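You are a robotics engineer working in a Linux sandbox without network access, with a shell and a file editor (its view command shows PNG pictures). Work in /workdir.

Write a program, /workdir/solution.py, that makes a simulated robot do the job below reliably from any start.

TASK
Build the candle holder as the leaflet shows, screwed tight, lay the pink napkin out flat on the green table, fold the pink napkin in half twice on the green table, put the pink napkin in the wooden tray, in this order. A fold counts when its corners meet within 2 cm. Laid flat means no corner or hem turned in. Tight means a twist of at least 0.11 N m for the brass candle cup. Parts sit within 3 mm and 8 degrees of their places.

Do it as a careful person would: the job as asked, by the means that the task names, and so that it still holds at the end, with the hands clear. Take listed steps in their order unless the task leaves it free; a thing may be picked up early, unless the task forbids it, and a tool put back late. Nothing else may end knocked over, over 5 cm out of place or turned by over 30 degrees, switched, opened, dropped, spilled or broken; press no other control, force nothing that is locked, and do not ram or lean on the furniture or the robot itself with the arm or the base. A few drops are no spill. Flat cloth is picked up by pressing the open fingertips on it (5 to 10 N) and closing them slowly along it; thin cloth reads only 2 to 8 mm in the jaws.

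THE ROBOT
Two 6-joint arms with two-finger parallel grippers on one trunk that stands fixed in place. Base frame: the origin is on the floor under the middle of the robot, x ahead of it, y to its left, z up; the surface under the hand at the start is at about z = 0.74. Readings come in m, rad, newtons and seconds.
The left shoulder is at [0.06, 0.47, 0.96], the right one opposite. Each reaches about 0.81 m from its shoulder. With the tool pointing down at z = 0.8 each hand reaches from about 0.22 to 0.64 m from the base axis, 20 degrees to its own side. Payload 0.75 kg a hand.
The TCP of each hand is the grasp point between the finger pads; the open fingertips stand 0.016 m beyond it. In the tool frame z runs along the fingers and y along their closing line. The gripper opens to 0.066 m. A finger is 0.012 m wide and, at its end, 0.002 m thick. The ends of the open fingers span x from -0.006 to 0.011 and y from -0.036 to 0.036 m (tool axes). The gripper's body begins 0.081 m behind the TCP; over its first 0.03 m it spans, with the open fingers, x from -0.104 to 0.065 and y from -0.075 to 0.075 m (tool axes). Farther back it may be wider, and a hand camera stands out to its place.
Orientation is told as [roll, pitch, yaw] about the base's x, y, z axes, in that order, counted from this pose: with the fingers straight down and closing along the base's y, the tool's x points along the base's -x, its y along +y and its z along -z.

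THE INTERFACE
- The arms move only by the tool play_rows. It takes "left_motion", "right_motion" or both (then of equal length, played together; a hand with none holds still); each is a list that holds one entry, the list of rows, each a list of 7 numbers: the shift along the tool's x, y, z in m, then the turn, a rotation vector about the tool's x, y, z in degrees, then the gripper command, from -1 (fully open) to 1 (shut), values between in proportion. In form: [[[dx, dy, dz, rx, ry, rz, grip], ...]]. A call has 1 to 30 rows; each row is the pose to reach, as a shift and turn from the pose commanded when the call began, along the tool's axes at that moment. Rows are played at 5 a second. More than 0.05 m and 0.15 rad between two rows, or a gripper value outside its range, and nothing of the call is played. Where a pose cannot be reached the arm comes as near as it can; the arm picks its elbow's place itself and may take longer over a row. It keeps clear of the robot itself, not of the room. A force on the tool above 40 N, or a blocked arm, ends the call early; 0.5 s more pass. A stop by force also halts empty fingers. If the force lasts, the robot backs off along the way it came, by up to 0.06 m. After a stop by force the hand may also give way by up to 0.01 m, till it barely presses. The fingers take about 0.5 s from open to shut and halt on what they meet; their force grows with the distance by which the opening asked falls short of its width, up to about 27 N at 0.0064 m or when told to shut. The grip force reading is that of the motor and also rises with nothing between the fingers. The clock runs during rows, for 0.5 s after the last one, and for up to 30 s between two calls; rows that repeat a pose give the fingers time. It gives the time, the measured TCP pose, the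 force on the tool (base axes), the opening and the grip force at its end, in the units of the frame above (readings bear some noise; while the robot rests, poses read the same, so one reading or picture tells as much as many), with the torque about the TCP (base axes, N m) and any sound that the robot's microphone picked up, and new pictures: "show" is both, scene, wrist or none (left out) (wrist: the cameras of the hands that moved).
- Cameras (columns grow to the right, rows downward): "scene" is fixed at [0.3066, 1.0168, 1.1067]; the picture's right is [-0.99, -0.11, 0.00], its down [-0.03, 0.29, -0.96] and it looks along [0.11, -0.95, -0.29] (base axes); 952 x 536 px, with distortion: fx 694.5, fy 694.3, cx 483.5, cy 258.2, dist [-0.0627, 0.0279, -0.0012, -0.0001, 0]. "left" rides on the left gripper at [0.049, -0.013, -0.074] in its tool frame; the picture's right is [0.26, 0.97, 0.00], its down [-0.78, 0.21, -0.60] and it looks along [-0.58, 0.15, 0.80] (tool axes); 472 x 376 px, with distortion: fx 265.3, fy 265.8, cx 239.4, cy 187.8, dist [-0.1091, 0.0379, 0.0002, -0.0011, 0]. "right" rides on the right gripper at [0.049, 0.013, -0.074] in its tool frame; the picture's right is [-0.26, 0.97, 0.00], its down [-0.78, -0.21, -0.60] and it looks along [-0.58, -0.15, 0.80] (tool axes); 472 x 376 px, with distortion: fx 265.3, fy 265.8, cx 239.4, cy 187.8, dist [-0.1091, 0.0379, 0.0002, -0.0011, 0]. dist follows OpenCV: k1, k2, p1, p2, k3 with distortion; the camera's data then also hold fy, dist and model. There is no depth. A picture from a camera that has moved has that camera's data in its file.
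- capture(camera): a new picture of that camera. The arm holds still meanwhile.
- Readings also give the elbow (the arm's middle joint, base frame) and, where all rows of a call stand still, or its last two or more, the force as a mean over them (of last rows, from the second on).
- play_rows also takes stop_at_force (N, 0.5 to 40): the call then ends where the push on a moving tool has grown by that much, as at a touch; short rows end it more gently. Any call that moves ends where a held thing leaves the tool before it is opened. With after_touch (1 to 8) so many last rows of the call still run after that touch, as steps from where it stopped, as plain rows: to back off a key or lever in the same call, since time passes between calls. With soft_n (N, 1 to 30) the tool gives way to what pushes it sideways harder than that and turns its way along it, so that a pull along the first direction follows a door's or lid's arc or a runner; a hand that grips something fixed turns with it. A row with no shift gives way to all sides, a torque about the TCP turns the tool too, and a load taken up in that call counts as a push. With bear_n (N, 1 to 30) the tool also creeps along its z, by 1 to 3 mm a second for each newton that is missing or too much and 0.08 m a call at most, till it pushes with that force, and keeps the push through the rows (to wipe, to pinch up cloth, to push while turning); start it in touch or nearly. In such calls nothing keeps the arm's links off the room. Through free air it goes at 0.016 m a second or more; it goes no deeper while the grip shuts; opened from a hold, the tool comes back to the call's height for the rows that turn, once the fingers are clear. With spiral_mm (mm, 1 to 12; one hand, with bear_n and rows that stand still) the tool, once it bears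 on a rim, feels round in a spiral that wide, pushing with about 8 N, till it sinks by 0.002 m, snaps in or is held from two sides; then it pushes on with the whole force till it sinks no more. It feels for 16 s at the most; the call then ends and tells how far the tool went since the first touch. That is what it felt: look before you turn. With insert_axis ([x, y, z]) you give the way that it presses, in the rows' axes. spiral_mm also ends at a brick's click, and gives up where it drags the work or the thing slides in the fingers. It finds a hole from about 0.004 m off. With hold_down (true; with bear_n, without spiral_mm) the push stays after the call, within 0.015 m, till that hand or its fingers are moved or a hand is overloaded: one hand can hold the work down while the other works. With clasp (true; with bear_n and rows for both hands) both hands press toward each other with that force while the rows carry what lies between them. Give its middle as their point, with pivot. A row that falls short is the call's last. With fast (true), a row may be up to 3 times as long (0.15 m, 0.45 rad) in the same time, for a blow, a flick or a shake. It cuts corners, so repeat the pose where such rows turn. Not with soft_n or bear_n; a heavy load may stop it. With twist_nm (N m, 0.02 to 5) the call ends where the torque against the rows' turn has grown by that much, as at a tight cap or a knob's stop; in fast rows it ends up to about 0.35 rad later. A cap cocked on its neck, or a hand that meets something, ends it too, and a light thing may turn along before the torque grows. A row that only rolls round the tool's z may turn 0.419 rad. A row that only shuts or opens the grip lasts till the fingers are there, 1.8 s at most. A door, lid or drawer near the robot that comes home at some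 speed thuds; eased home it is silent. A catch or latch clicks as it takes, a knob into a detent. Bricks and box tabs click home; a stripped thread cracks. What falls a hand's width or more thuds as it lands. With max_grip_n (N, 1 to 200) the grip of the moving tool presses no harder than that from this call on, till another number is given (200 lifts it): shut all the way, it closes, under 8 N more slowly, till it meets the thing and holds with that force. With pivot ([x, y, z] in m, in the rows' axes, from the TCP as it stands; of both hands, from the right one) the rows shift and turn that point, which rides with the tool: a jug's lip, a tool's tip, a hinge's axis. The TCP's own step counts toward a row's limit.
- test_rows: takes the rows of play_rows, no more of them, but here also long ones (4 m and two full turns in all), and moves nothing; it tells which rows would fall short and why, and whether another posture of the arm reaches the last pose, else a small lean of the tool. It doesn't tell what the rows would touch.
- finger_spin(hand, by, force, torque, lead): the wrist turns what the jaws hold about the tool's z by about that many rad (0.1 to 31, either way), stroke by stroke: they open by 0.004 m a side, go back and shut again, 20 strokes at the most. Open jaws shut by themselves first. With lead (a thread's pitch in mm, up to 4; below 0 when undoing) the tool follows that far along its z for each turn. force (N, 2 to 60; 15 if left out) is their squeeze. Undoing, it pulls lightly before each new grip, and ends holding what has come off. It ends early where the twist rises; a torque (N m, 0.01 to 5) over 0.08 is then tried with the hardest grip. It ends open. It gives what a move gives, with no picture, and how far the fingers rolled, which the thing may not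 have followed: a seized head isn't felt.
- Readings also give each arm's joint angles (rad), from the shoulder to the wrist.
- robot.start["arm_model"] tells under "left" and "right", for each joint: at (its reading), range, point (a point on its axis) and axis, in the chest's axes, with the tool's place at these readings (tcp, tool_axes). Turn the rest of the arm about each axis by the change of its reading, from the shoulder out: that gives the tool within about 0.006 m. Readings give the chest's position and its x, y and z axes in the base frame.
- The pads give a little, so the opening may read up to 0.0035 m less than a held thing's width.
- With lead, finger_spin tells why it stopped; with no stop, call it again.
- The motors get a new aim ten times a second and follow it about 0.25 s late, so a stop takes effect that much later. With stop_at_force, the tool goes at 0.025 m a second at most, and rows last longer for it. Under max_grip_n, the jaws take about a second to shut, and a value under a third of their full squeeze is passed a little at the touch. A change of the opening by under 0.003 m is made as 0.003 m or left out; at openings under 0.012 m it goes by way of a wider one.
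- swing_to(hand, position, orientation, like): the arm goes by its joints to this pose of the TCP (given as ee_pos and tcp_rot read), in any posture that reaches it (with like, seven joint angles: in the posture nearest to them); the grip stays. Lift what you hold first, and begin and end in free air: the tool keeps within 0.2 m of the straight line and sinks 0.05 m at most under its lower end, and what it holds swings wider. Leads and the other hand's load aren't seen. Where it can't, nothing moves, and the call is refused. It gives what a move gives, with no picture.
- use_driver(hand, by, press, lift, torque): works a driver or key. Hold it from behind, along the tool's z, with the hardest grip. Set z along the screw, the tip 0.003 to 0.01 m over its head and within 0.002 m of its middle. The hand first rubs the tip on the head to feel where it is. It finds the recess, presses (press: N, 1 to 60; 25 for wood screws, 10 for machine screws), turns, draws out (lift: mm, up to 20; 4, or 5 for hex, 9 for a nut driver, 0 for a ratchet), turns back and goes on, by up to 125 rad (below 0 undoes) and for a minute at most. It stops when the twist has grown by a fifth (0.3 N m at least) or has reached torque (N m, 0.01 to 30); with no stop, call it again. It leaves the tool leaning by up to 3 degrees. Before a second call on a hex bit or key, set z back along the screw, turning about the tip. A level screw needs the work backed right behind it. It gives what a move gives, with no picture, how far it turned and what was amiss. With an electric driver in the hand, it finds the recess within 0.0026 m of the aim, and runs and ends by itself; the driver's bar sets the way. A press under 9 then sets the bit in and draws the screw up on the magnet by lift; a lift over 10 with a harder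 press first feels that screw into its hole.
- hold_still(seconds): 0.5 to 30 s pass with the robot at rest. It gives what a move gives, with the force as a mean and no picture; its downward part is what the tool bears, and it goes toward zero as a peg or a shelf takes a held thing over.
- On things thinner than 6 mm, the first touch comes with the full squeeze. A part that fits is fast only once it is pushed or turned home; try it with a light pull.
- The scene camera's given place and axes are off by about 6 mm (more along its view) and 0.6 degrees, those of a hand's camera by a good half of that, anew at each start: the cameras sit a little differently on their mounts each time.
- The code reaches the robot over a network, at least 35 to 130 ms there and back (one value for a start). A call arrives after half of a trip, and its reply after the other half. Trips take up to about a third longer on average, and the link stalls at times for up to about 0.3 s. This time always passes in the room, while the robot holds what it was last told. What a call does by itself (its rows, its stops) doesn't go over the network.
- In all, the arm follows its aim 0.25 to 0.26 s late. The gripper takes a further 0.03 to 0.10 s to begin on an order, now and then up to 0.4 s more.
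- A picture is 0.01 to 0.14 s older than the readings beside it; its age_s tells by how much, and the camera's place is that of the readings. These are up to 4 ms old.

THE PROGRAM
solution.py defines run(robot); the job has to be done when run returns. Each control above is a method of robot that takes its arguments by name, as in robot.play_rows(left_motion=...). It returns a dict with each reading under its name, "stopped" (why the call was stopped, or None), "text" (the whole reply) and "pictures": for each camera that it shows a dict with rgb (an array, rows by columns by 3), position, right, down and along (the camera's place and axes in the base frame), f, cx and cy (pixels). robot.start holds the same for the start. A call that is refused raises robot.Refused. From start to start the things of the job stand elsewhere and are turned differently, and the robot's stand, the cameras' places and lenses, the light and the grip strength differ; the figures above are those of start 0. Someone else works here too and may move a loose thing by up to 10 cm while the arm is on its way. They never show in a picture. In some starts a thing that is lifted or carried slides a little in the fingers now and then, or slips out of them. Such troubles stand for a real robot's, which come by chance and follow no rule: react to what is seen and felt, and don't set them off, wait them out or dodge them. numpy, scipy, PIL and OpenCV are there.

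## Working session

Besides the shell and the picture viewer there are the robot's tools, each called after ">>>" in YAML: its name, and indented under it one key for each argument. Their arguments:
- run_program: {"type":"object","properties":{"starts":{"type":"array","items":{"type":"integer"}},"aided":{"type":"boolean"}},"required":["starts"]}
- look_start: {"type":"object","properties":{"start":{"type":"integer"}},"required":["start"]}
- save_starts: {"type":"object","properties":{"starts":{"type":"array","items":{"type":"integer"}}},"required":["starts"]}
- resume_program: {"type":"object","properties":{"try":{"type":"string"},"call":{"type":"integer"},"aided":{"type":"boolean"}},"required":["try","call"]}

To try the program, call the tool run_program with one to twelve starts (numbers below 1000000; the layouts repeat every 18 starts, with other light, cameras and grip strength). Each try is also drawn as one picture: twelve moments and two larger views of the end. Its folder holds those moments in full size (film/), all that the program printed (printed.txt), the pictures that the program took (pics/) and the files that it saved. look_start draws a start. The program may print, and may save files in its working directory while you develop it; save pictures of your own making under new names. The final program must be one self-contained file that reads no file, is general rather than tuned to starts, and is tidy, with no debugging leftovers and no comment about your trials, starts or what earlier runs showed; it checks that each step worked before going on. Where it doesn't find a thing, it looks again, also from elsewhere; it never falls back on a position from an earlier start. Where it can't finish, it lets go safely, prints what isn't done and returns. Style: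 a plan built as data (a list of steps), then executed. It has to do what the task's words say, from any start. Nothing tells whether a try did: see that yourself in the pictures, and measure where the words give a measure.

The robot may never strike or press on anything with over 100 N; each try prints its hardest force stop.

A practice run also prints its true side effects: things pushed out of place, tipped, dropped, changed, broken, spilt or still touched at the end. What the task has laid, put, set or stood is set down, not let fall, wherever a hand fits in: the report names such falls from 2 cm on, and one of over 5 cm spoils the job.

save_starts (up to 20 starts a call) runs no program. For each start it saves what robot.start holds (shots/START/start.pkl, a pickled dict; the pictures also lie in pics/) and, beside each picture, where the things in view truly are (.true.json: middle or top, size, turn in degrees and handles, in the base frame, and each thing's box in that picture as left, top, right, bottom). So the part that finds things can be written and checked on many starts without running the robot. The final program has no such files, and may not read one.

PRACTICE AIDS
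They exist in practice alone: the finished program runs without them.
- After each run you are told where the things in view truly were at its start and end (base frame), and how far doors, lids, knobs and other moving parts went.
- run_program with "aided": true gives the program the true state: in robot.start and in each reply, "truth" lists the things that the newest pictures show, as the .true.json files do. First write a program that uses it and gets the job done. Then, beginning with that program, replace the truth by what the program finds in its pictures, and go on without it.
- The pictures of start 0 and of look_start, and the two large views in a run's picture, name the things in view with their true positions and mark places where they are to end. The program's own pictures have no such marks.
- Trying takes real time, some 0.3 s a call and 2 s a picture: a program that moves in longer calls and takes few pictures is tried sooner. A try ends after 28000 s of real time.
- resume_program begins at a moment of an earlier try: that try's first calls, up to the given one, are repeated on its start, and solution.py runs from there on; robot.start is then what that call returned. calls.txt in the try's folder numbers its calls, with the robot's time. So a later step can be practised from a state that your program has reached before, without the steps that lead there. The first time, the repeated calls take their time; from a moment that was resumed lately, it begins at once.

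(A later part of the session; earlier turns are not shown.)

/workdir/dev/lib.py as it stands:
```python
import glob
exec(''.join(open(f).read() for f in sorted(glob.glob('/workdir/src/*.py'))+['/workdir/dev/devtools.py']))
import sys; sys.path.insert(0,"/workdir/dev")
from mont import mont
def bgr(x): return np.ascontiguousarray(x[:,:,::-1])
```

```bash
cd /workdir; cat src/55_holder.py
```

```text
# --------------------------------------------------------------------------------------------
# Building the candle holder
# --------------------------------------------------------------------------------------------

class Builder:
    """The left hand's work on the candle holder."""

    def __init__(self, body, room):
        self.body, self.room, self.arm = body, room, body.left
        self.held = None        # the part in the fingers
        self.middle = None      # the middle of its underside, in tool axes
        self.axis = None        # and its axis
        self.level = 0.0        # how much higher than it is the holder's place feels to the hand

    def go(self, *path, **options):
        return self.body.go(self.arm, *path, **options)

    def over(self, xy, height, rot):
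        """The pose near this orientation that has the fingertips at this height over a place."""
        return self.arm.reaching(at(xy, height), rot) or (at(xy, height) - TIP * rot[:, 2], rot)

    def fly(self, pose, **options):
        """Take the empty hand over everything on the table to a pose."""
        height = max(height for _, _, height in self.room.things()) + 0.035
        here = self.arm.pose
        if norm(pose[0][:2] - here[0][:2]) > 0.02 or norm(turn_of(pose[1] @ here[1].T)) > 0.3:
            if self.arm.tip[2] < TABLE_Z + height - 0.01:
                self.go(self.over(self.arm.tip, height, here[1]))
            self.body.travel({self.arm: raised(pose, max(0, TABLE_Z + height + TIP - pose[0][2]))}, **options)
        self.go(pose, **options)

    def crowding(self, part, pos, rot):
        """For poses with the fingers round a part: how hemmed in the hand is; infinite where it cannot go."""
        arm = self.arm
        outward = 0.015 * unit((pos - arm.shoulder) * [1, 1, 0])
        hand = [hand_box((pos, rot)), Box(pos + rot @ [0.003, 0, 0], rot, (0.012, part.gap / 2 + 0.008, TIP)),
                Box(pos + rot @ [0, 0, -0.05], rot, (0.03, part.gap / 2 + 0.022, 0.034))]
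        open_to_it = arm.reaches(pos, rot) & arm.reaches(pos + outward + 0.04 * UP, rot) & (hand[0].gap(TABLE) > 0)
        cost = np.where(open_to_it, 0.1 * arm.wrist(pos, rot)[:, 5] ** 2, np.inf)
        for box in self.room.boxes(part):
            cost += 400 * np.maximum(0.012 - np.min([own.gap(box) for own in hand], 0), 0)
        return cost

    def grasp_pose(self, part, xy, view=None):
        """The most upright pose that has the fingertips down round a standing part, clear of its neighbours."""
        yaws, leans = np.meshgrid(np.radians(np.arange(-90, 91, 10)), np.arange(-10, 17) * 0.05)
        rot = np.array([attitude(self.arm.bearing(xy) + yaw, lean) for yaw, lean in zip(yaws.flat, leans.flat)])
        pos = at(xy, part.ledge + 0.005) - (TIP - 0.005) * rot[:, :, 2]
        cost = self.crowding(part, pos, rot) + 6 * np.abs(leans).ravel()
        if view and part.ledge == 0:
            tips = [at(xy) + rot @ [x, y * part.gap / 2, 0] for x in (-0.008, 0, 0.012) for y in (-1.1, -0.9, 0.9, 1.1)]
            cost += 3 * view.sample(is_cloth(view.tint).astype(np.float32), np.array(tips)).mean(0)
        return cheapest(cost, pos, rot, "the " + part.name + " is out of reach")

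    def search(self, part):
        """Look for a part over the whole left half of the table."""
        views = []
        for x, y, yaw in ((0.28, 0.40, -0.3), (0.42, 0.42, -1.0), (0.42, 0.25, -0.2), (0.30, 0.18, -0.6), (0.36, 0.05, 0.2)):
            self.fly(self.over((x, y), 0.22, attitude(yaw)), grip=-1)
            views.append(self.body.view(self.arm))
        xy, fit = find_part(views, part.patch, (0.48, 0.22), 0.38, 0.003, others=self.room.others(part))
        say("W search", part.name, xy, fit)
        if fit < 0.3:
            raise Again("the " + part.name + " is not to be seen")
        self.room.places[part] = xy

    def sight(self, part):
        """Hover over a part until it is seen standing right under the hand. Returns the pose to take it in."""
        view, others = None, self.room.others(part)
        for _ in range(8):
            xy = self.room.places[part]
            rot = self.grasp_pose(part, xy, view)[1]
            self.fly(self.over(xy, 0.11, rot), grip=-1)
            view = self.body.view(self.arm)
            found, fit = find_part([view], part.patch, xy, 0.015, others=others)
            if fit < 0.5:
                found, fit = find_part([view], part.patch, xy, 0.12, 0.002, others=others)
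            axis = UP
            if fit > 0.35 and part.profile:
                found, axis, fit = find_stance(view, part, found, others)
            say("W sight", part.name, found, axis[2], round(fit, 2), true_of(self.body, part) - np.r_[found, 0])
            if fit < 0.35:
                self.search(part)
                continue
            self.room.places[part] = found
            pose = self.grasp_pose(part, found, view)
            if norm(found - xy) < 0.012 and axis[2] == 0:
                self.stand_up(part, found, axis)
            elif norm(found - xy) < 0.012 and norm(turn_of(pose[1] @ rot.T)) < 0.4:
                return pose
        raise Again("the " + part.name + " is not where it was seen")

    def sink(self, pose, heights):
        """Come down to a pose by these heights over it, mending the hand's drift at each."""
        for height in heights:
            self.body.follow({self.arm: [between(self.arm.pose, raised(pose, height), 0.6), raised(pose, height)]})
        for _ in range(3):
            if norm((pose[0] - self.arm.pos)[:2]) > 0.0009:
                self.body.follow({self.arm: [raised(pose, heights[-1])]})

    def shut(self, part):
        """Shut the fingers on a part. Tells whether it is in them; if not, they open again."""
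        arm = self.arm
        self.body.still([arm], [grip_for(width) for width in np.linspace(arm.width, part.width - 0.003, 4)[1:]] + [1])
        say("W grip", part.name, arm.width, arm.force)
        if not -0.005 < arm.width - part.width < 0.003:
            self.body.still([arm], [grip_for(part.gap)])
            return False
        self.held = part
        return True

    def close_on(self, part, pose, above, hold, foot, axis):
        """From above a pose, feel for its ledge with the fingertips, rise by hold and grip the part."""
        arm, body = self.arm, self.body
        body.still([arm], [grip_for(part.gap)])
        self.sink(pose, [above - 0.005])
        self.go(raised(pose, 0.003), speed=0.05)
        body.follow({arm: [raised(pose, -0.001)] * 2}, press=2.0)
        level = arm.pos[2] - pose[0][2]
        say("W touch", part.name, arm.pos - pose[0], arm.force)
        if level > 0.007:
            self.go(raised(pose, above))
            raise Again("a finger came down on something beside the " + part.name)
        body.follow({arm: [raised(pose, level + hold * share) for share in (0, 0.4, 0.8, 1, 1, 1)]})
        if hold > 0.005:
            body.settle({arm: raised(pose, level + hold)}, within=0.0015, tries=2)
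        self.note_hold(foot + level * UP, axis)
        if not self.shut(part):
            raise Again("the " + part.name + " is not in the fingers")

    def note_hold(self, foot, axis):
        """Note how a part with this underside and axis sits between the fingers."""
        self.axis = unit(self.arm.rot.T @ axis * [1, 0, 1])
        self.middle = self.arm.rot.T @ (foot - self.arm.pos) * [1, 0, 1]

    def take(self, part):
        """Find a part and grip it where it stands."""
        pose, seen = self.sight(part), self.room.places[part]
        above = part.height - part.ledge + 0.012
        self.go(raised(pose, above), grip=-1)
        view = self.body.view(self.arm)
        xy, fit = find_stance(view, part, seen, self.room.others(part))[::2] if part.profile else find_part([view], part, seen, 0.012)
        say("W near", part.name, xy, round(fit, 2), xy - seen, true_of(self.body, part) - np.r_[xy, 0])
        if fit < 0.3 or norm(xy - seen) > 0.008:
            raise Again("the " + part.name + " has moved")
        self.close_on(part, (pose[0] + np.r_[xy - seen, 0], pose[1]), above, part.hold - part.ledge, at(xy), UP)

    def stand_up(self, part, xy, axis):
        """Grip a part that has fallen over aslant from its top end, and set it down upright.

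        Where the wrist cannot lean that way, grip it from above and only lay it crosswise to the arm.
        """
        arm = self.arm
        ways = [(way, lean) for way in (1, -1) for lean in (0, 0.65, 0.7, 0.75, 0.8, 0.85, 0.9, 0.95)]
        rot = np.array([attitude(heading(-way * axis), way * lean) for way, lean in ways])
        grasp = at(xy, part.radius) + axis * (part.hold + 0.005 - part.height / 2)
        lowest = np.minimum(0.008 * rot[:, 2, :1], -0.002 * rot[:, 2, :1])
        pos = grasp - rot[:, :, 2] * (TIP + (part.radius + lowest) / rot[:, 2, 2:])
        cost = self.crowding(part, pos, rot) + [4 * abs(lean - 0.8 - 0.1 * way) for way, lean in ways]
        pose = cheapest(cost, pos, rot, "the " + part.name + " lies out of reach")
        self.fly(raised(pose, 0.045), grip=-1)
        seen, pointing, fit = find_stance(self.body.view(arm), part, xy, self.room.others(part))
        say("W lying", part.name, seen, pointing, fit, seen - xy, pose[1][:, 2])
        if norm(seen - xy) > 0.01 or pointing @ axis < 0.9:
            raise Again("the " + part.name + " does not lie as it seemed to")
        self.close_on(part, (pose[0] + np.r_[seen - xy, 0], pose[1]), 0.045, 0.0005, at(seen, part.radius) - axis * part.height / 2, axis)
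        if pose[1][2, 2] < -0.99:
            spot = self.spots_near(part)[0]
            crosswise = arm.pos[2] * UP + np.r_[spot, 0], attitude(arm.bearing(spot) + math.copysign(math.pi / 2, arm.q[5]))
            height = max(height for _, _, height in self.room.things(part)) + 0.015
            self.carry(raised(arm.pose, height), raised(crosswise, height), crosswise, speed=0.1)
            self.room.places[part] = spot
            self.let_go()
        else:
            self.put_aside()

    def held_at(self):
        return self.arm.pos + self.arm.rot @ self.middle

    def see_held(self):
        """Where the held part seems to sit in the fingers, in tool axes."""
        thought = self.held_at()
        xy, fit = find_part([self.body.view(self.arm)], self.held, thought, 0.012, 0.0004, thought[2] - TABLE_Z)
        say("W hand", self.held.name, self.arm.rot.T @ np.r_[xy - thought[:2], 0], round(fit, 2))
        if fit < 0.3:
            raise Again("the " + self.held.name + " sits askew in the fingers")
        return self.middle + self.arm.rot.T @ np.r_[xy - thought[:2], 0] * [1, 0, 1]

    def holding(self, xy, base, yaw):
        """The pose that has the held part upright, with its underside at this height over a place."""
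        rot = attitude(yaw)
        swing = np.cross(rot @ self.axis, UP)
        rot = turn(unit(swing) * math.asin(norm(swing))) @ rot
        return at(xy, base) - rot @ self.middle, rot

    def check_held(self):
        if self.arm.width < self.held.width - 0.005:
            part, self.held = self.held, None
            self.room.places[FOOT if part in self.room.built else part] = self.held_at()[:2]
            raise Again("the " + part.name + " has slipped out")

    def carry(self, *path, **options):
        """Move with the held part, and make sure that it is still there."""
        for _ in range(3):
            stopped = self.go(*path, **options)
            self.check_held()
            if not stopped:
                return
            path = path[-1:]
        raise Again("the arm is held up")

    def bring(self, xy, base, yaw):
        """Carry the held part over whatever is in the way, to a height over a place."""
        arm, part, start = self.arm, self.held, self.held_at()
        radius = COLLAR.radius if part in self.room.built else max(part.radius, 0.045)
        line = np.linspace(start[:2], xy, 30)
        height = max([0.012] + [height + 0.012 for place, own, height in self.room.things(part)
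                                if np.linalg.norm(line - place, axis=1).min() < own + radius])
        path = [self.holding(start, height, yaw_of(arm.rot)), self.holding(xy, height, yaw)]
        if (arm.rot @ self.axis)[2] > 0.9 and arm.follows(*path):
            self.carry(path[0], speed=0.08)
            self.carry(path[1], self.holding(xy, base, yaw), speed=0.15)
            return
        height = max(height for _, _, height in self.room.things()) + 0.04
        self.carry(raised(arm.pose, height), speed=0.1)
        self.body.travel({arm: self.holding(xy, height, yaw)}, speed=0.15)
        self.check_held()
        self.carry(self.holding(xy, height, yaw), self.holding(xy, base, yaw), speed=0.1)

    def let_go(self):
        """Open the fingers a little and lift them off the part."""
        arm, part = self.arm, self.held
        self.body.follow({arm: [arm.pose] * 2})
        self.body.still([arm], [grip_for(width) for width in np.linspace(part.width, part.gap, 3)])
        self.held = None
        self.go(raised(arm.pose, part.height - part.hold + 0.015), speed=0.08)

    def put(self, spots):
        """Set the held part down at one of these spots, the earlier the better. Returns the table's felt height."""
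        arm, part = self.arm, self.held
        yaws = np.radians(np.arange(-180, 180, 20))
        poses = [self.holding(xy, 0, arm.bearing(xy) + yaw) for xy in spots for yaw in yaws]
        pos, rot = map(np.array, zip(*poses))
        cost = self.crowding(part, pos, rot) + 0.03 * np.repeat(np.arange(len(spots)), len(yaws))
        pos, rot = cheapest(cost + 0.1 * np.abs(arm.wrist(pos, rot)[:, 5] - arm.q[5]), pos, rot, "no free spot is in reach")
        xy, yaw = (pos + rot @ self.middle)[:2], yaw_of(rot)
        self.bring(xy, 0.012, yaw)
        self.carry(self.holding(xy, 0.002, yaw), speed=0.03)
        self.body.follow({arm: [self.holding(xy, -0.002, yaw)] * 2}, press=2.0)
        place = self.held_at()
        say("W put", part.name, place, arm.force, rot[:, 2])
        self.room.places[FOOT if part in self.room.built else part] = place[:2]
        self.let_go()
        return place[2] - TABLE_Z

    def spots_near(self, part):
        here, radius = self.held_at()[:2], COLLAR.radius if part in self.room.built else max(part.radius, 0.045)
        return self.room.free_spots(self.arm, part, radius, lambda xy: -np.linalg.norm(xy - here, axis=1))

    def put_aside(self):
        self.put(self.spots_near(self.held))

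    def sites(self, part):
        """Spots for the holder: as far from the napkin's side of the table as there is room."""
        here = self.room.places[FOOT]
        return self.room.free_spots(self.arm, part, COLLAR.radius, lambda xy: xy[:, 1] - 0.25 * np.linalg.norm(xy - here, axis=1))

    def set_foot(self):
        self.take(FOOT)
        self.level = self.put(self.sites(FOOT))
        self.room.built.append(FOOT)

    def find_stud(self, part):
        """Find the stud by a part on it, from opposite sides so that the errors of the views cancel."""
        arm, base = self.arm, part.seat + self.level
        for _ in range(3):
            xy, views = self.room.places[FOOT], []
            self.fly(self.over(xy, max(0.105, base + part.height + 0.02), attitude(arm.bearing(xy) + math.pi / 2)), grip=-1)
            for swing in (0, math.pi):
                if swing:
                    self.body.roll(arm, swing)
                views.append(self.body.view(arm))
            (a, fit_a), (b, fit_b) = (find_part([view], part, xy, 0.02, 0.0005, base) for view in views)
            say("W stack", part.name, (a + b) / 2, a - b, round(min(fit_a, fit_b), 2), true_of(self.body, part) - np.r_[(a + b) / 2, 0])
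            if min(fit_a, fit_b) > 0.5 and norm(a - b) < 0.008 and norm(a + b - 2 * xy) < 0.025:
                self.room.places[FOOT] = (a + b) / 2
                return True
            xy, fit = find_part(views, part, xy, 0.13, 0.002, base)
            if fit < 0.4 or part not in self.room.built:
                return False
            self.room.places[FOOT] = xy
        return False

    def look_at_holder(self):
        """Find the holder anew, by the uppermost of its broad parts."""
        if not self.find_stud([part for part in self.room.built if not part.profile][-1]):
            raise Again("the holder is not to be seen")

    def holder_is_below(self):
        """Whether the holder shows past the held part."""
        part, covers = (COLLAR, (is_red, is_brass)) if COLLAR in self.room.built else (FOOT, (is_teal,))
        xy, fit = find_part([self.body.view(self.arm)], part, self.room.places[FOOT], 0.01, 0.002, part.seat + self.level, covers)
        say("W check", xy - self.room.places[FOOT], round(fit, 2))
        return fit > 0.25

    def over_stud(self, part):
        return norm(self.room.places[part] - self.room.places[FOOT]) < 0.01

    def enter(self, part, rim):
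        """Take a part to the holder and start it over the stud's top or into the cup's mouth, at the height rim."""
        arm, body = self.arm, self.body
        self.take(part)
        if self.axis[2] > -0.999:
            self.put_aside()
            self.take(part)
        seen = self.see_held()
        if part is not CANDLE:      # too little of it shows between the fingers
            self.middle = seen
        xy, start, rim = self.room.places[FOOT], self.held_at()[:2], rim + self.level
        yaw = arm.bearing(xy)
        self.bring(xy + min(0.11, norm(start - xy)) * unit(start - xy), rim + 0.02, yaw)
        if norm(self.see_held() - seen) > 0.003:
            raise Again("the " + part.name + " has shifted in the fingers")
        self.carry(self.holding(xy, rim + 0.02, yaw), speed=0.12)
        if not self.holder_is_below():
            raise Again("the holder has moved")
        pose = self.holding(xy, rim, yaw)
        self.sink(pose, [0.012, 0.007, 0.004])
        self.check_held()
        body.view(arm)
        say("W above", "true off", true_of(body, part) - true_of(body, FOOT) - np.r_[self.held_at()[:2] - xy, self.held_at()[2] - TABLE_Z - self.level], "believed", self.held_at() - at(xy, rim))
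        self.carry(raised(pose, -0.006), speed=0.02, rest=1)
        say("W tried", self.held_at() - at(xy, rim), arm.force)
        if self.held_at()[2] > TABLE_Z + rim - 0.003:
            body.still([arm], [1] * 5, bear_n=5, spiral_mm=4)
            say("W spiral", self.held_at() - at(xy, rim), arm.force)
        off = self.held_at() - at(xy, rim)
        if off[2] > -0.003 or norm(off[:2]) > 0.009 or (part is CUP and off[2] < -0.011):
            self.carry(raised(pose, 0.025), speed=0.05)
            raise Again("the " + part.name + " does not go on")

    def seat(self, part, rim):
        """Put a part on the holder, lower it until it rests, and see that it sits there."""
        if not self.over_stud(part):
            self.enter(part, rim)
            xy, yaw = self.held_at()[:2], yaw_of(self.arm.rot)
            self.carry(self.holding(xy, part.seat + self.level + 0.002, yaw), speed=0.04)
            self.body.follow({self.arm: [self.holding(xy, part.seat + self.level - 0.001, yaw)] * 2}, press=2.0)
            level = self.held_at()[2] - TABLE_Z - part.seat
            say("W seat", part.name, round(level - self.level, 4), round(level, 4), self.arm.force)
            if level - self.level > 0.006:
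                self.carry(self.holding(xy, rim + self.level + 0.025, yaw), speed=0.04)
                raise Again("the " + part.name + " does not come to rest in its place")
            self.room.places[FOOT] = self.room.places[part] = self.held_at()[:2]
            self.level = level
            self.let_go()
        if not self.find_stud(part):
            self.search(part)
            raise Again("the " + part.name + " is not in its place")
        self.room.built.append(part)

    def thread(self, part):
        self.seat(part, FOOT.height)

    def stand_candle(self):
        self.seat(CANDLE, CUP.seat + CUP.height)

    def bear_down(self, force):
        self.body.follow({self.arm: [self.arm.pose] * 2}, press=force)

    def grip_cup(self, xy):
        """With open fingers round the cup on its stud, take hold of it well above the dish."""
        pose = at(xy, self.level + CUP.seat + 0.002 + CUP.hold + TIP), attitude(yaw_of(self.arm.rot))
        self.body.settle({self.arm: pose}, tries=2)
        if not self.shut(CUP):
            self.search(CUP)
            raise Again("the candle cup has left the stud")

    def screw_cup(self):
        """Screw the cup down, bearing on it so that the foot does not turn along, until the twist is high."""
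        arm, body, turned, slipped = self.arm, self.body, 0.0, 0
        if self.over_stud(CUP):
            xy = self.room.places[FOOT]
            self.fly(self.over(xy, 0.105, attitude(arm.bearing(xy))), grip=grip_for(CUP.gap))
            self.grip_cup(xy)
            turned = 8.0
        else:
            self.enter(CUP, FOOT.height)
        for _ in range(18):
            if arm.q[5] < -1.7:
                self.held, xy = None, arm.pos[:2]
                self.room.places[FOOT] = self.room.places[CUP] = xy
                self.bear_down(0)
                body.still([arm], [grip_for(CUP.width + 0.01)] * 2)
                body.roll(arm, arm.q[5] - 2.6)
                self.grip_cup(xy)
            self.bear_down(6 if turned < 17 else 9)
            before = arm.q[5]
            stopped = body.roll(arm, min(2.2, arm.q[5] + 2.1), 0.12, twist_nm=0.08)
            turned += before - arm.q[5]
            body.view(arm)
            say("W turn", round(turned, 2), arm.torque[2], arm.force[2], round(arm.tip[2] - TABLE_Z, 4), true_of(body, CUP), [body.robot.truth[n]["yaw"] for n in ("birch foot", "brass candle cup")])
            if stopped and turned > 8:
                self.bear_down(10)
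                stopped = body.roll(arm, 0.45, 0.03, twist_nm=0.16)
                body.view(arm)
                say("W tight", bool(stopped), arm.torque[2], arm.force[2], [body.robot.truth[n]["yaw"] for n in ("birch foot", "brass candle cup")])
                slipped += turned > 17
                if (stopped or slipped == 3) and abs(arm.width - CUP.width) < 0.005:
                    break
        else:
            self.let_go()
            raise Failed("the candle cup does not get tight")
        self.bear_down(0)
        self.room.places[FOOT] = arm.pos[:2]
        self.room.built.append(CUP)
        self.note_hold(at(arm.pos, self.level), UP)

    def clear_holder(self):
        """Move the holder by its cup if that leaves more room for the napkin, and let go of it."""
        if self.held:
            sites = self.sites(CUP)
            if sites[0][1] > self.room.places[FOOT][1] + 0.03:
                self.level = self.put(sites)
            else:
                self.let_go()
        self.look_at_holder()

    def recover(self):
        """After a mishap, set down what is held and make sure where the holder stands."""
        if self.held:
            self.put_aside()
        if self.room.built and not any(self.over_stud(part) for part in PARTS if part not in self.room.built):
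            self.look_at_holder()
```

```bash
cd /workdir; cat src/50_parts_seeing.py src/40_seeing.py; cat dev/g12.py
```

```text
# --------------------------------------------------------------------------------------------
# Seeing the parts of the candle holder
# --------------------------------------------------------------------------------------------

def is_red(tint):
    return (tint[..., 0] > 0.68) & (tint[..., 1] > -0.25)


def is_teal(tint):
    return (tint[..., 0] < -0.12) & (tint[..., 1] < 0.15)


def is_brass(tint):
    return (tint[..., 1] < -0.3) & (tint[..., 0] + tint[..., 1] < -0.13)


def is_birch(tint):
    return near_colour(tint, (0.25, -0.2), (0.36, -0.33), 0.08)


@dataclasses.dataclass(eq=False)
class Part:
    """A round part of the holder."""

    name: str
    radius: float
    height: float
    seat: float         # the height of its underside in the finished holder
    width: float        # where it is held
    gap: float          # of the fingers as they go round it
    ledge: float        # the height of what the fingertips then come down on
    hold: float         # and their height as they hold it
    colour: object      # the test for its colour
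    shown: list         # rings (height, inner radius, outer radius) that show this colour
    bare: list          # and rings that do not
    profile: list = ()  # heights and radii, if it can fall over

    @property
    def patch(self):
        """A looser shape that fits the part whether it stands or lies."""
        if not self.profile:
            return self
        return dataclasses.replace(self, shown=[(self.radius, 0.0, 0.7 * self.radius)],
                                   bare=[(self.radius, self.height / 2 + 0.009, self.height / 2 + 0.02)])


FOOT = Part("birch foot", 0.047, 0.059, 0.0, 0.006, 0.03, 0.024, 0.024,
            is_birch, [(0.024, 0.008, 0.044)], [(0.024, 0.046, 0.058)])
COLLAR = Part("leaf collar", 0.056, 0.012, 0.024, 0.018, 0.028, 0.005, 0.005,
              is_teal, [(0.005, 0.0, 0.042)], [(0.005, 0.044, 0.066)])
RING = Part("berry ring", 0.03, 0.012, 0.036, 0.058, OPENING, 0.0, 0.0,
            is_red, [(0.007, 0.015, 0.029)], [(0.012, 0.0, 0.009), (0.006, 0.03, 0.04)])
DISH = Part("drip dish", 0.027, 0.011, 0.048, 0.054, OPENING, 0.0, 0.0,
            is_brass, [(0.001, 0.008, 0.027), (0.011, 0.012, 0.027)], [(0.006, 0.034, 0.044)])
CUP = Part("candle cup", 0.014, 0.03, 0.05, 0.028, 0.044, 0.0, 0.015,
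           is_brass, [(0.001, 0.0, 0.0085), (0.011, 0.0, 0.014), (0.03, 0.008, 0.014)], [(0.016, 0.022, 0.034)],
           [(0.0, 0.008), (0.0099, 0.008), (0.01, 0.014), (0.03, 0.014)])
CANDLE = Part("candle", 0.0105, 0.075, 0.06, 0.021, 0.038, 0.0, 0.032,
              is_red, [(h, 0.0, 0.0105) for h in (0.022, 0.045, 0.067)], [(0.055, 0.014, 0.03)],
              [(0.0, 0.009), (0.0015, 0.0105), (0.067, 0.0105), (0.072, 0.007), (0.075, 0.002)])
PARTS = [FOOT, COLLAR, RING, DISH, CUP, CANDLE]


def silhouette(view, foot, axis, profile):
    """The pixels that a round thing with this profile covers."""
    first = unit(np.cross(axis, [0.6, 0.48, 0.64]))
    angles = np.linspace(0, 2 * math.pi, 20, endpoint=False)[:, None]
    circle = np.cos(angles) * first + np.sin(angles) * np.cross(axis, first)
    pixels = view.project([foot + height * axis + radius * circle for height, radius in profile])
    mask = np.zeros(view.rgb.shape[:2], np.uint8)
    if pixels.min() > -2000:
        for pair in zip(pixels, pixels[1:]):
            cv2.fillConvexPoly(mask, cv2.convexHull(np.round(16 * np.concatenate(pair)).astype(np.int32)), 1, shift=4)
    return mask > 0


def open_to_view(view, covers, others):
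    """The pixels that show no finger, nothing of the covers' colours and none of the other things."""
    hidden = grown(grown(np.any([cover(view.tint) for cover in covers], 0), -2), 4)
    for xy, radius, height in others:
        hidden |= silhouette(view, at(xy), UP, [(0, radius + 0.006), (height + 0.003, radius + 0.006)])
    return view.free & ~hidden


def find_part(views, part, centre, half, step=0.001, base=0.0, covers=(is_pink,), others=()):
    """The place within a square where the part most likely stands, and how well it fits there, up to 1.

    Its underside is taken to be at the height base. Things of the colours in covers may hide some of it.
    Others, each with its place, radius and height, are not to be mistaken for it.
    """
    border = round(0.07 / step)
    offsets = step * np.linalg.norm(np.mgrid[-border:border + 1, -border:border + 1], axis=0)
    count = 2 * (round(half / step) + border) + 1
    xy = np.asarray(centre)[:2] + step * (np.stack(np.mgrid[:count, :count], -1) - count // 2)
    clear = [open_to_view(view, covers, others) for view in views]
    masks = {colour: [np.dstack([colour(view.tint) & free, free]).astype(np.float32) for view, free in zip(views, clear)]
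             for colour in (part.colour, is_table)}

    def share(colour, height, inner, outer, unseen):
        points = np.dstack([xy, np.full((count, count), TABLE_Z + base + height)])
        both = sum(view.sample(mask, points) for view, mask in zip(views, masks[colour]))
        ring = np.clip(np.minimum(offsets - inner + (inner == 0), outer - offsets) / step + 0.5, 0, 1)
        coloured, seen = cv2.filter2D(both, -1, ring / ring.sum())[border:-border, border:-border].transpose(2, 0, 1)
        return np.clip(np.maximum(coloured + 0.03 * unseen, 0) / (seen + 0.03), 0, 1)

    fit = (np.prod([share(part.colour, *ring, 0) for ring in part.shown], 0) ** (1 / len(part.shown))
           * np.prod([1 - share(part.colour, *ring, 1) ** 1.5 for ring in part.bare], 0))
    if half > 0.05:
        fit *= np.minimum(4 * share(is_table, -base, 0.05, 0.07, 0), 1)
    best = np.unravel_index(cv2.GaussianBlur(fit, (0, 0), 1).argmax(), fit.shape)
    return xy[border:, border:][best], float(fit[best])


def find_stance(view, part, near, others):
    """How a part that can fall over stands or lies near a place: its middle's place, its axis, and the fit."""
    clear = open_to_view(view, (is_pink,), others) & silhouette(view, at(near), UP, [(0, 0.06), (part.height, 0.06)])
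    coloured = grown(part.colour(view.tint) & clear, 12) & (np.linalg.norm(view.tint[..., :2], axis=-1) > 0.14)
    coloured = grown(grown(coloured & clear, 3), -3)

    def pose(guess, lying):
        axis = np.r_[toward(guess[2] / part.height * 2), 0] if lying else UP
        return (at(guess, part.radius) - axis * part.height / 2 if lying else at(guess)), axis

    def overlap(guess, lying):
        drawn = silhouette(view, *pose(guess, lying), part.profile) & clear
        return np.count_nonzero(drawn & coloured) / max(np.count_nonzero(drawn | coloured), 1)

    def refined(guess, lying):
        fit, ways = overlap(guess, lying), np.r_[np.eye(3)[:2 + lying], -np.eye(3)[:2 + lying]]
        for step in (0.012, 0.006, 0.003, 0.0015, 0.0007, 0.0003):
            while (best := max((overlap(guess + step * way, lying), k) for k, way in enumerate(ways)))[0] > fit:
                fit, guess = best[0], guess + step * ways[best[1]]
        return guess[:2], pose(guess, lying)[1], fit

    stances = [refined(np.r_[near, angle * part.height / 2], True) for angle in np.arange(8) * math.pi / 4]
    return max(stances + [refined(np.r_[near, 0], False)], key=lambda stance: stance[2])


def find_leaflet(spots):
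    """A box round the leaflet's board, from the spots that lie in one sloping plane; or None."""
    spots = spots[(np.abs(spots - [0.72, 0.22, 0.89]) < [0.25, 0.45, 0.135]).all(1)]
    if len(spots) < 20:
        return None
    a, b, c = spots[np.random.default_rng(0).integers(len(spots), size=(3, 400))]
    normals = unit(np.cross(b - a, c - a))
    on = (np.abs(spots @ normals.T - dot(normals, a)) < 0.005) & (np.abs(normals[:, 0]) > 0.6)
    board = spots[on[:, on.sum(0).argmax()]]
    if len(board) < 20:
        return None
    normal = np.linalg.svd(board - board.mean(0), full_matrices=False)[2][2]
    level = unit(np.cross(UP, normal))
    axes = np.stack([level, np.cross(normal, level), normal], 1)
    low, high = (board @ axes).min(0), (board @ axes).max(0)
    return Box(axes @ (low + high) / 2, axes, np.maximum((high - low) / 2 + [0.015, 0.06, 0], [0.21, 0.16, 0]))


TRAY = 0.235            # its sides, outside
TRAY_RIM = 0.028        # heights of its rim and its floor
TRAY_FLOOR = 0.005


def is_wood(tint):
    return near_colour(tint, (0.3, -0.12), (0.52, -0.28), 0.1) & (tint[..., 2] < -0.3)


def find_tray(views, centre):
    """The tray's centre and heading, if all of it shows near a place; else None."""
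    top = Map(views, centre, 0.32, TRAY_RIM, 0.002)
    wood = grown(grown(grown(top.anywhere(is_wood) & ~top.anywhere(is_table), 2), -10), 8)
    if wood.any():
        centre, angle, sizes = fit_rectangle(top.outline(wood))
        if np.abs(sizes - TRAY).max() < 0.025:
            return centre, angle
    return None


class Room:
    """What stands where on the table."""

    def __init__(self, views, spots):
        self.map = Map(views, (0.5, 0.05), 0.6, step=0.004)
        self.leaflet = find_leaflet(spots)
        self.tray = find_tray(views, (0.5, -0.32))
        self.edge = cv2.convexHull(self.map.outline(grown(grown(self.map.anywhere(is_table), -3), 3)).astype(np.float32))
        self.places, self.built = {}, []
        for part in PARTS:
            self.places[part] = find_part(views, part, (0.48, 0.25), 0.36, 0.003, others=self.others(part))[0]
        bare = self.map.anywhere(is_table)
        for part, xy in self.places.items():
            bare |= np.linalg.norm(self.map.xy - xy, axis=-1) < part.radius + 0.012
        self.space = cv2.distanceTransform(grown(grown(bare, 2), -2).astype(np.uint8), cv2.DIST_L2, 5) * self.map.step

    def things(self, but=None):
        """The place, radius and height of each loose part and of the holder as far as it is built."""
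        things = [(self.places[part], part.radius, part.height) for part in PARTS if part not in self.built + [but]]
        if but not in self.built:
            things += [(self.places[FOOT], part.radius, part.seat + part.height) for part in self.built]
        return things

    def others(self, part):
        """The place, radius and height of the things that a part could be mistaken for."""
        alike = [other for other in self.places if other.colour is part.colour and other is not part]
        return [(self.places[FOOT], other.radius, other.seat + other.height) if other in self.built
                else (self.places[other], other.radius, other.height) for other in alike]

    def boxes(self, but=None):
        """Boxes round all that the hands must keep off."""
        boxes = [slab(xy, 0, (0.9 * radius, 0.9 * radius), height) for xy, radius, height in self.things(but)]
        if self.tray:
            boxes.append(slab(*self.tray, (TRAY / 2, TRAY / 2), TRAY_RIM))
        return boxes + [self.leaflet] * (self.leaflet is not None)

    def clearance(self, centre, angle, half):
        """The room round a rectangle on the table, up to the nearest thing and up to the table's edge."""
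        corners = centre + np.array([(1, 1), (1, -1), (-1, 1), (-1, -1)]) * half @ turn(UP * angle)[:2, :2].T
        return (min(slab(centre, angle, half, 0.02).gap(box) for box in self.boxes()),
                min(cv2.pointPolygonTest(self.edge, tuple(corner), True) for corner in corners))

    def free_spots(self, arm, part, radius, liking):
        """The spots in easy reach, with this much room round them, that a function of places likes best."""
        xy = self.map.xy[::3, ::3][self.space[::3, ::3] > radius + 0.012]
        far = np.linalg.norm(xy - arm.shoulder[:2], axis=1)
        room = np.where((far > 0.27) & (far < 0.53) & (xy[:, 0] > 0.29), 0.03, 0)
        for place, own, _ in self.things(part):
            room = np.minimum(room, np.linalg.norm(xy - place, axis=1) - own - radius)
        if self.leaflet:
            above = np.c_[xy, np.full(len(xy), TABLE_Z + 0.16)]
            room = np.minimum(room, Box(above, np.eye(3), (0.115, 0.115, 0.04)).gap(self.leaflet))
        order = np.argsort(np.maximum(far - 0.46, 0) - liking(xy) - 3 * room)
        if not (room > 0.008).any():
            raise Failed("there is no room for the " + part.name)
        return xy[order[room[order] > 0.008][:60]]


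# --------------------------------------------------------------------------------------------
# Seeing: colours, and the table top from above
# --------------------------------------------------------------------------------------------

def log_colour(rgb):
    """Red over green, blue over green and brightness, as logarithms."""
    logs = np.log(cv2.GaussianBlur(rgb.astype(np.float32), (0, 0), 0.6) + 4)
    return np.stack([logs[..., 0] - logs[..., 1], logs[..., 2] - logs[..., 1], logs.mean(2)], -1)


def table_colour(views):
    """The log colour of the green table, as the camera of these views renders it."""
    modes = []
    for view in views:
        colours = log_colour(view.rgb)[view.free]
        colours = colours[(colours[:, :2].sum(1) < -0.04) & (colours[:, 2] > np.percentile(colours[:, 2], 30))]
        if len(colours) > 5000:
            counts, reds, blues = np.histogram2d(colours[:, 0], colours[:, 1], 100, [[-0.5, 0.5]] * 2)
            i, j = np.unravel_index(cv2.GaussianBlur(counts, (0, 0), 1.5).argmax(), counts.shape)
            near = np.linalg.norm(colours[:, :2] - [reds[i] + 0.005, blues[j] + 0.005], axis=1) < 0.04
            modes.append(np.median(colours[near], 0))
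    if not modes:
        raise Failed("the green table is not in view")
    return np.median(modes, 0).astype(np.float32)


def near_colour(tint, first, last, within):
    """Which pixels lie within this distance of the stretch of hues from first to last."""
    line = np.subtract(last, first)
    share = np.clip((tint[..., :2] - first) @ line / max(line @ line, 1e-9), 0, 1)
    return np.linalg.norm(tint[..., :2] - first - share[..., None] * line, axis=-1) < within


def is_table(tint):
    return near_colour(tint, (0, 0), (0.02, 0), 0.07) & (tint[..., 2] > -0.9)


def is_pink(tint):
    return near_colour(tint, (0.38, 0.16), (0.5, 0.19), 0.065)


def is_cloth(tint):
    return near_colour(tint, (0.15, 0.07), (0.52, 0.19), 0.075) & (tint[..., 0] > 0.095) & (tint[..., 2] > -1.2)


def disc(radius):
    return cv2.getStructuringElement(cv2.MORPH_ELLIPSE, (2 * radius + 1,) * 2)


def grown(mask, radius):
    """The mask grown by this many pixels, or shrunk if they are below zero."""
    return (cv2.dilate if radius > 0 else cv2.erode)(mask.astype(np.uint8), disc(abs(radius))) > 0


class Map:
    """A square of a level over the table as seen from above; rows run along x and columns along y."""

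    def __init__(self, views, centre, half, height=0.001, step=0.001):
        self.step, self.origin = step, np.asarray(centre)[:2] - half
        count = round(2 * half / step)
        self.xy = self.origin + step * np.stack(np.mgrid[:count, :count], -1)
        points = np.dstack([self.xy, np.full((count, count), TABLE_Z + height)])
        self.tints = np.array([view.sample(view.tint, points) for view in views])
        self.seen = np.array([view.sample(view.free.astype(np.float32), points) > 0.99 for view in views])
        sharpness = np.array([(view.pos[2] - TABLE_Z) / np.linalg.norm(points - view.pos, axis=-1) ** 3 for view in views])
        self.best = (sharpness * self.seen).argmax(0)
        self.tint = np.take_along_axis(self.tints, self.best[None, ..., None], 0)[0]
        self.known = self.seen.any(0)

    def anywhere(self, test):
        """The pixels that pass a colour test in at least one view."""
        return (test(self.tints) & self.seen).any(0)

    def read(self, image, xy):
        """Values of an image of this map at an array of places."""
        pixels = (np.asarray(xy) - self.origin)[..., ::-1] / self.step
        values = pick(np.asarray(image, np.float32), pixels.reshape(1, -1, 2))
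        return values.reshape(pixels.shape[:-1] + np.shape(image)[2:])

    def outline(self, mask):
        """The places along the rim of the mask's largest patch, counterclockwise, one step apart."""
        contours = cv2.findContours(mask.astype(np.uint8), cv2.RETR_EXTERNAL, cv2.CHAIN_APPROX_NONE)[0]
        rim = self.origin + self.step * max(contours, key=cv2.contourArea)[:, 0, ::-1]
        if cv2.contourArea(rim.astype(np.float32), True) < 0:
            rim = rim[::-1]
        rim = sum(np.roll(rim, k, 0) for k in range(-2, 3)) / 5
        rim = np.r_[rim, rim[:1]]
        way = np.r_[0, np.cumsum(np.linalg.norm(np.diff(rim, axis=0), axis=1))]
        return np.stack([np.interp(np.arange(0, way[-1], self.step), way, rim[:, k]) for k in (0, 1)], 1)


"""offline planning over all layouts"""
import sys,re,time; sys.path.insert(0,'/workdir/dev')
exec(open('/workdir/dev/lib.py').read())
LEAF={1:((0.688,0.459),(0.709,0.021)),2:((0.655,0.47),(0.685,0.038)),4:((0.635,0.443),(0.699,0.024)),6:((0.522,0.27),(0.638,-0.137)),8:((0.687,0.378),(0.691,-0.069)),12:((0.6755,0.525),(0.67,0.095)),0:((0.666,0.397),(0.627,-0.034)),3:((0.694,0.409),(0.691,-0.015)),10:((0.758,0.416),(0.788,-0.023)),16:((0.723,0.348),(0.727,-0.083)),17:((0.614,0.456),(0.612,0.025)),11:((0.638,0.396),(0.686,-0.032)),7:((0.63,0.42),(0.71,0.0)),13:((0.69,0.52),(0.66,0.11)),14:((0.685,0.48),(0.685,0.06))}
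L=read_log('runs/006_start1'); body=Body(Replay(L[0][2]))
class N: pass
def fake(k):
    l=open('v/lay.txt').read().split('\n')[k]; front,ty,tx,tyy,ta=[float(x) for x in re.findall(r'-?\d+\.\d+',l)[:5]]
    r=Room.__new__(Room); r.tray=(np.array([tx-0.005,tyy]),math.radians(ta+90)); r.built=list(PARTS); r.places={p:np.array([max(0.36,front+0.09),ty+0.38]) for p in PARTS}
    a,b=map(np.array,LEAF.get(k,((front+0.41,ty+0.42),(front+0.41,ty)))); s=np.r_[unit(a-b),0]; n=np.r_[-across(s),0]; up=n*0.5+UP*0.866
    r.leaflet=Box(at((a+b)/2)+up*0.15,np.stack([s,up,np.cross(s,up)],1),(0.215,0.17,0.005))
    r.edge=np.array([[front-0.008,ty-0.5],[0.95,ty-0.5],[0.95,ty+0.5],[front-0.008,ty+0.5]],np.float32)[:,None]
    f=Folder.__new__(Folder); f.body=body; f.room=r; return f
def shape(f,c,a,hx,hy):
    n=Napkin.__new__(Napkin); n.quad=c+np.array([(-1,1),(-1,-1),(1,-1),(1,1)])*(hx,hy)@turn(UP*a)[:2,:2].T; n.area=4*hx*hy; n.middle,n.angle,n.sizes=fit_rectangle(n.quad); n.centre=c
    n.rim=np.concatenate([np.linspace(p,q,int(norm(p-q)*1000),endpoint=False) for p,q in zip(n.quad,np.roll(n.quad,-1,0))]); n.corners=[]; n.map=N(); n.map.step=0.001
    f.napkin=n; return n
out=[]
def say(*a):
    if a[0] in('W fold','W site'): out.append(a)
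    if a[0] in('W carry kind',): print(int(a[2]),end='')
class Stop(Exception): pass
for k in map(int,sys.argv[1:]) if len(sys.argv)>1 else range(18):
    f=fake(k); t=time.time(); print(k,end=' ')
    try:
        f.choose_site(); c,a=f.site; print('site',c,round(a,2),np.round(f.room.clearance(c,a,(0.16,0.16)),3),round(time.time()-t),end=' | ')
        shape(f,c,a,0.15,0.155); print([bool(f.plan_sweep(h)) for h in (NEAR,FAR)],end=' ')
        shape(f,c,a,0.16,0.16)
        f.fold=lambda *a:None; f.look=lambda:shape(f,*out[-1][2],0.08,0.16); f.fold_once(); print('f1',out[-1][2][0],round(out[-1][2][1],2),round(time.time()-t),end=' | ')
        f.look=lambda:shape(f,*out[-1][2],0.08,0.08); f.fold_again(); print('f2',out[-1][2][0],round(out[-1][2][1]-math.pi/2,2),round(out[-1][3],2),round(time.time()-t),end=' ')
        def stop(*a): raise Stop()
        f.pinch=stop
        for v in range(6):
            dev_variant=lambda b:v
            try: f.put_in_tray()
            except (Stop,Failed): pass
        print()
    except Failed as e: print('FAILED',e,round(time.time()-t))
```

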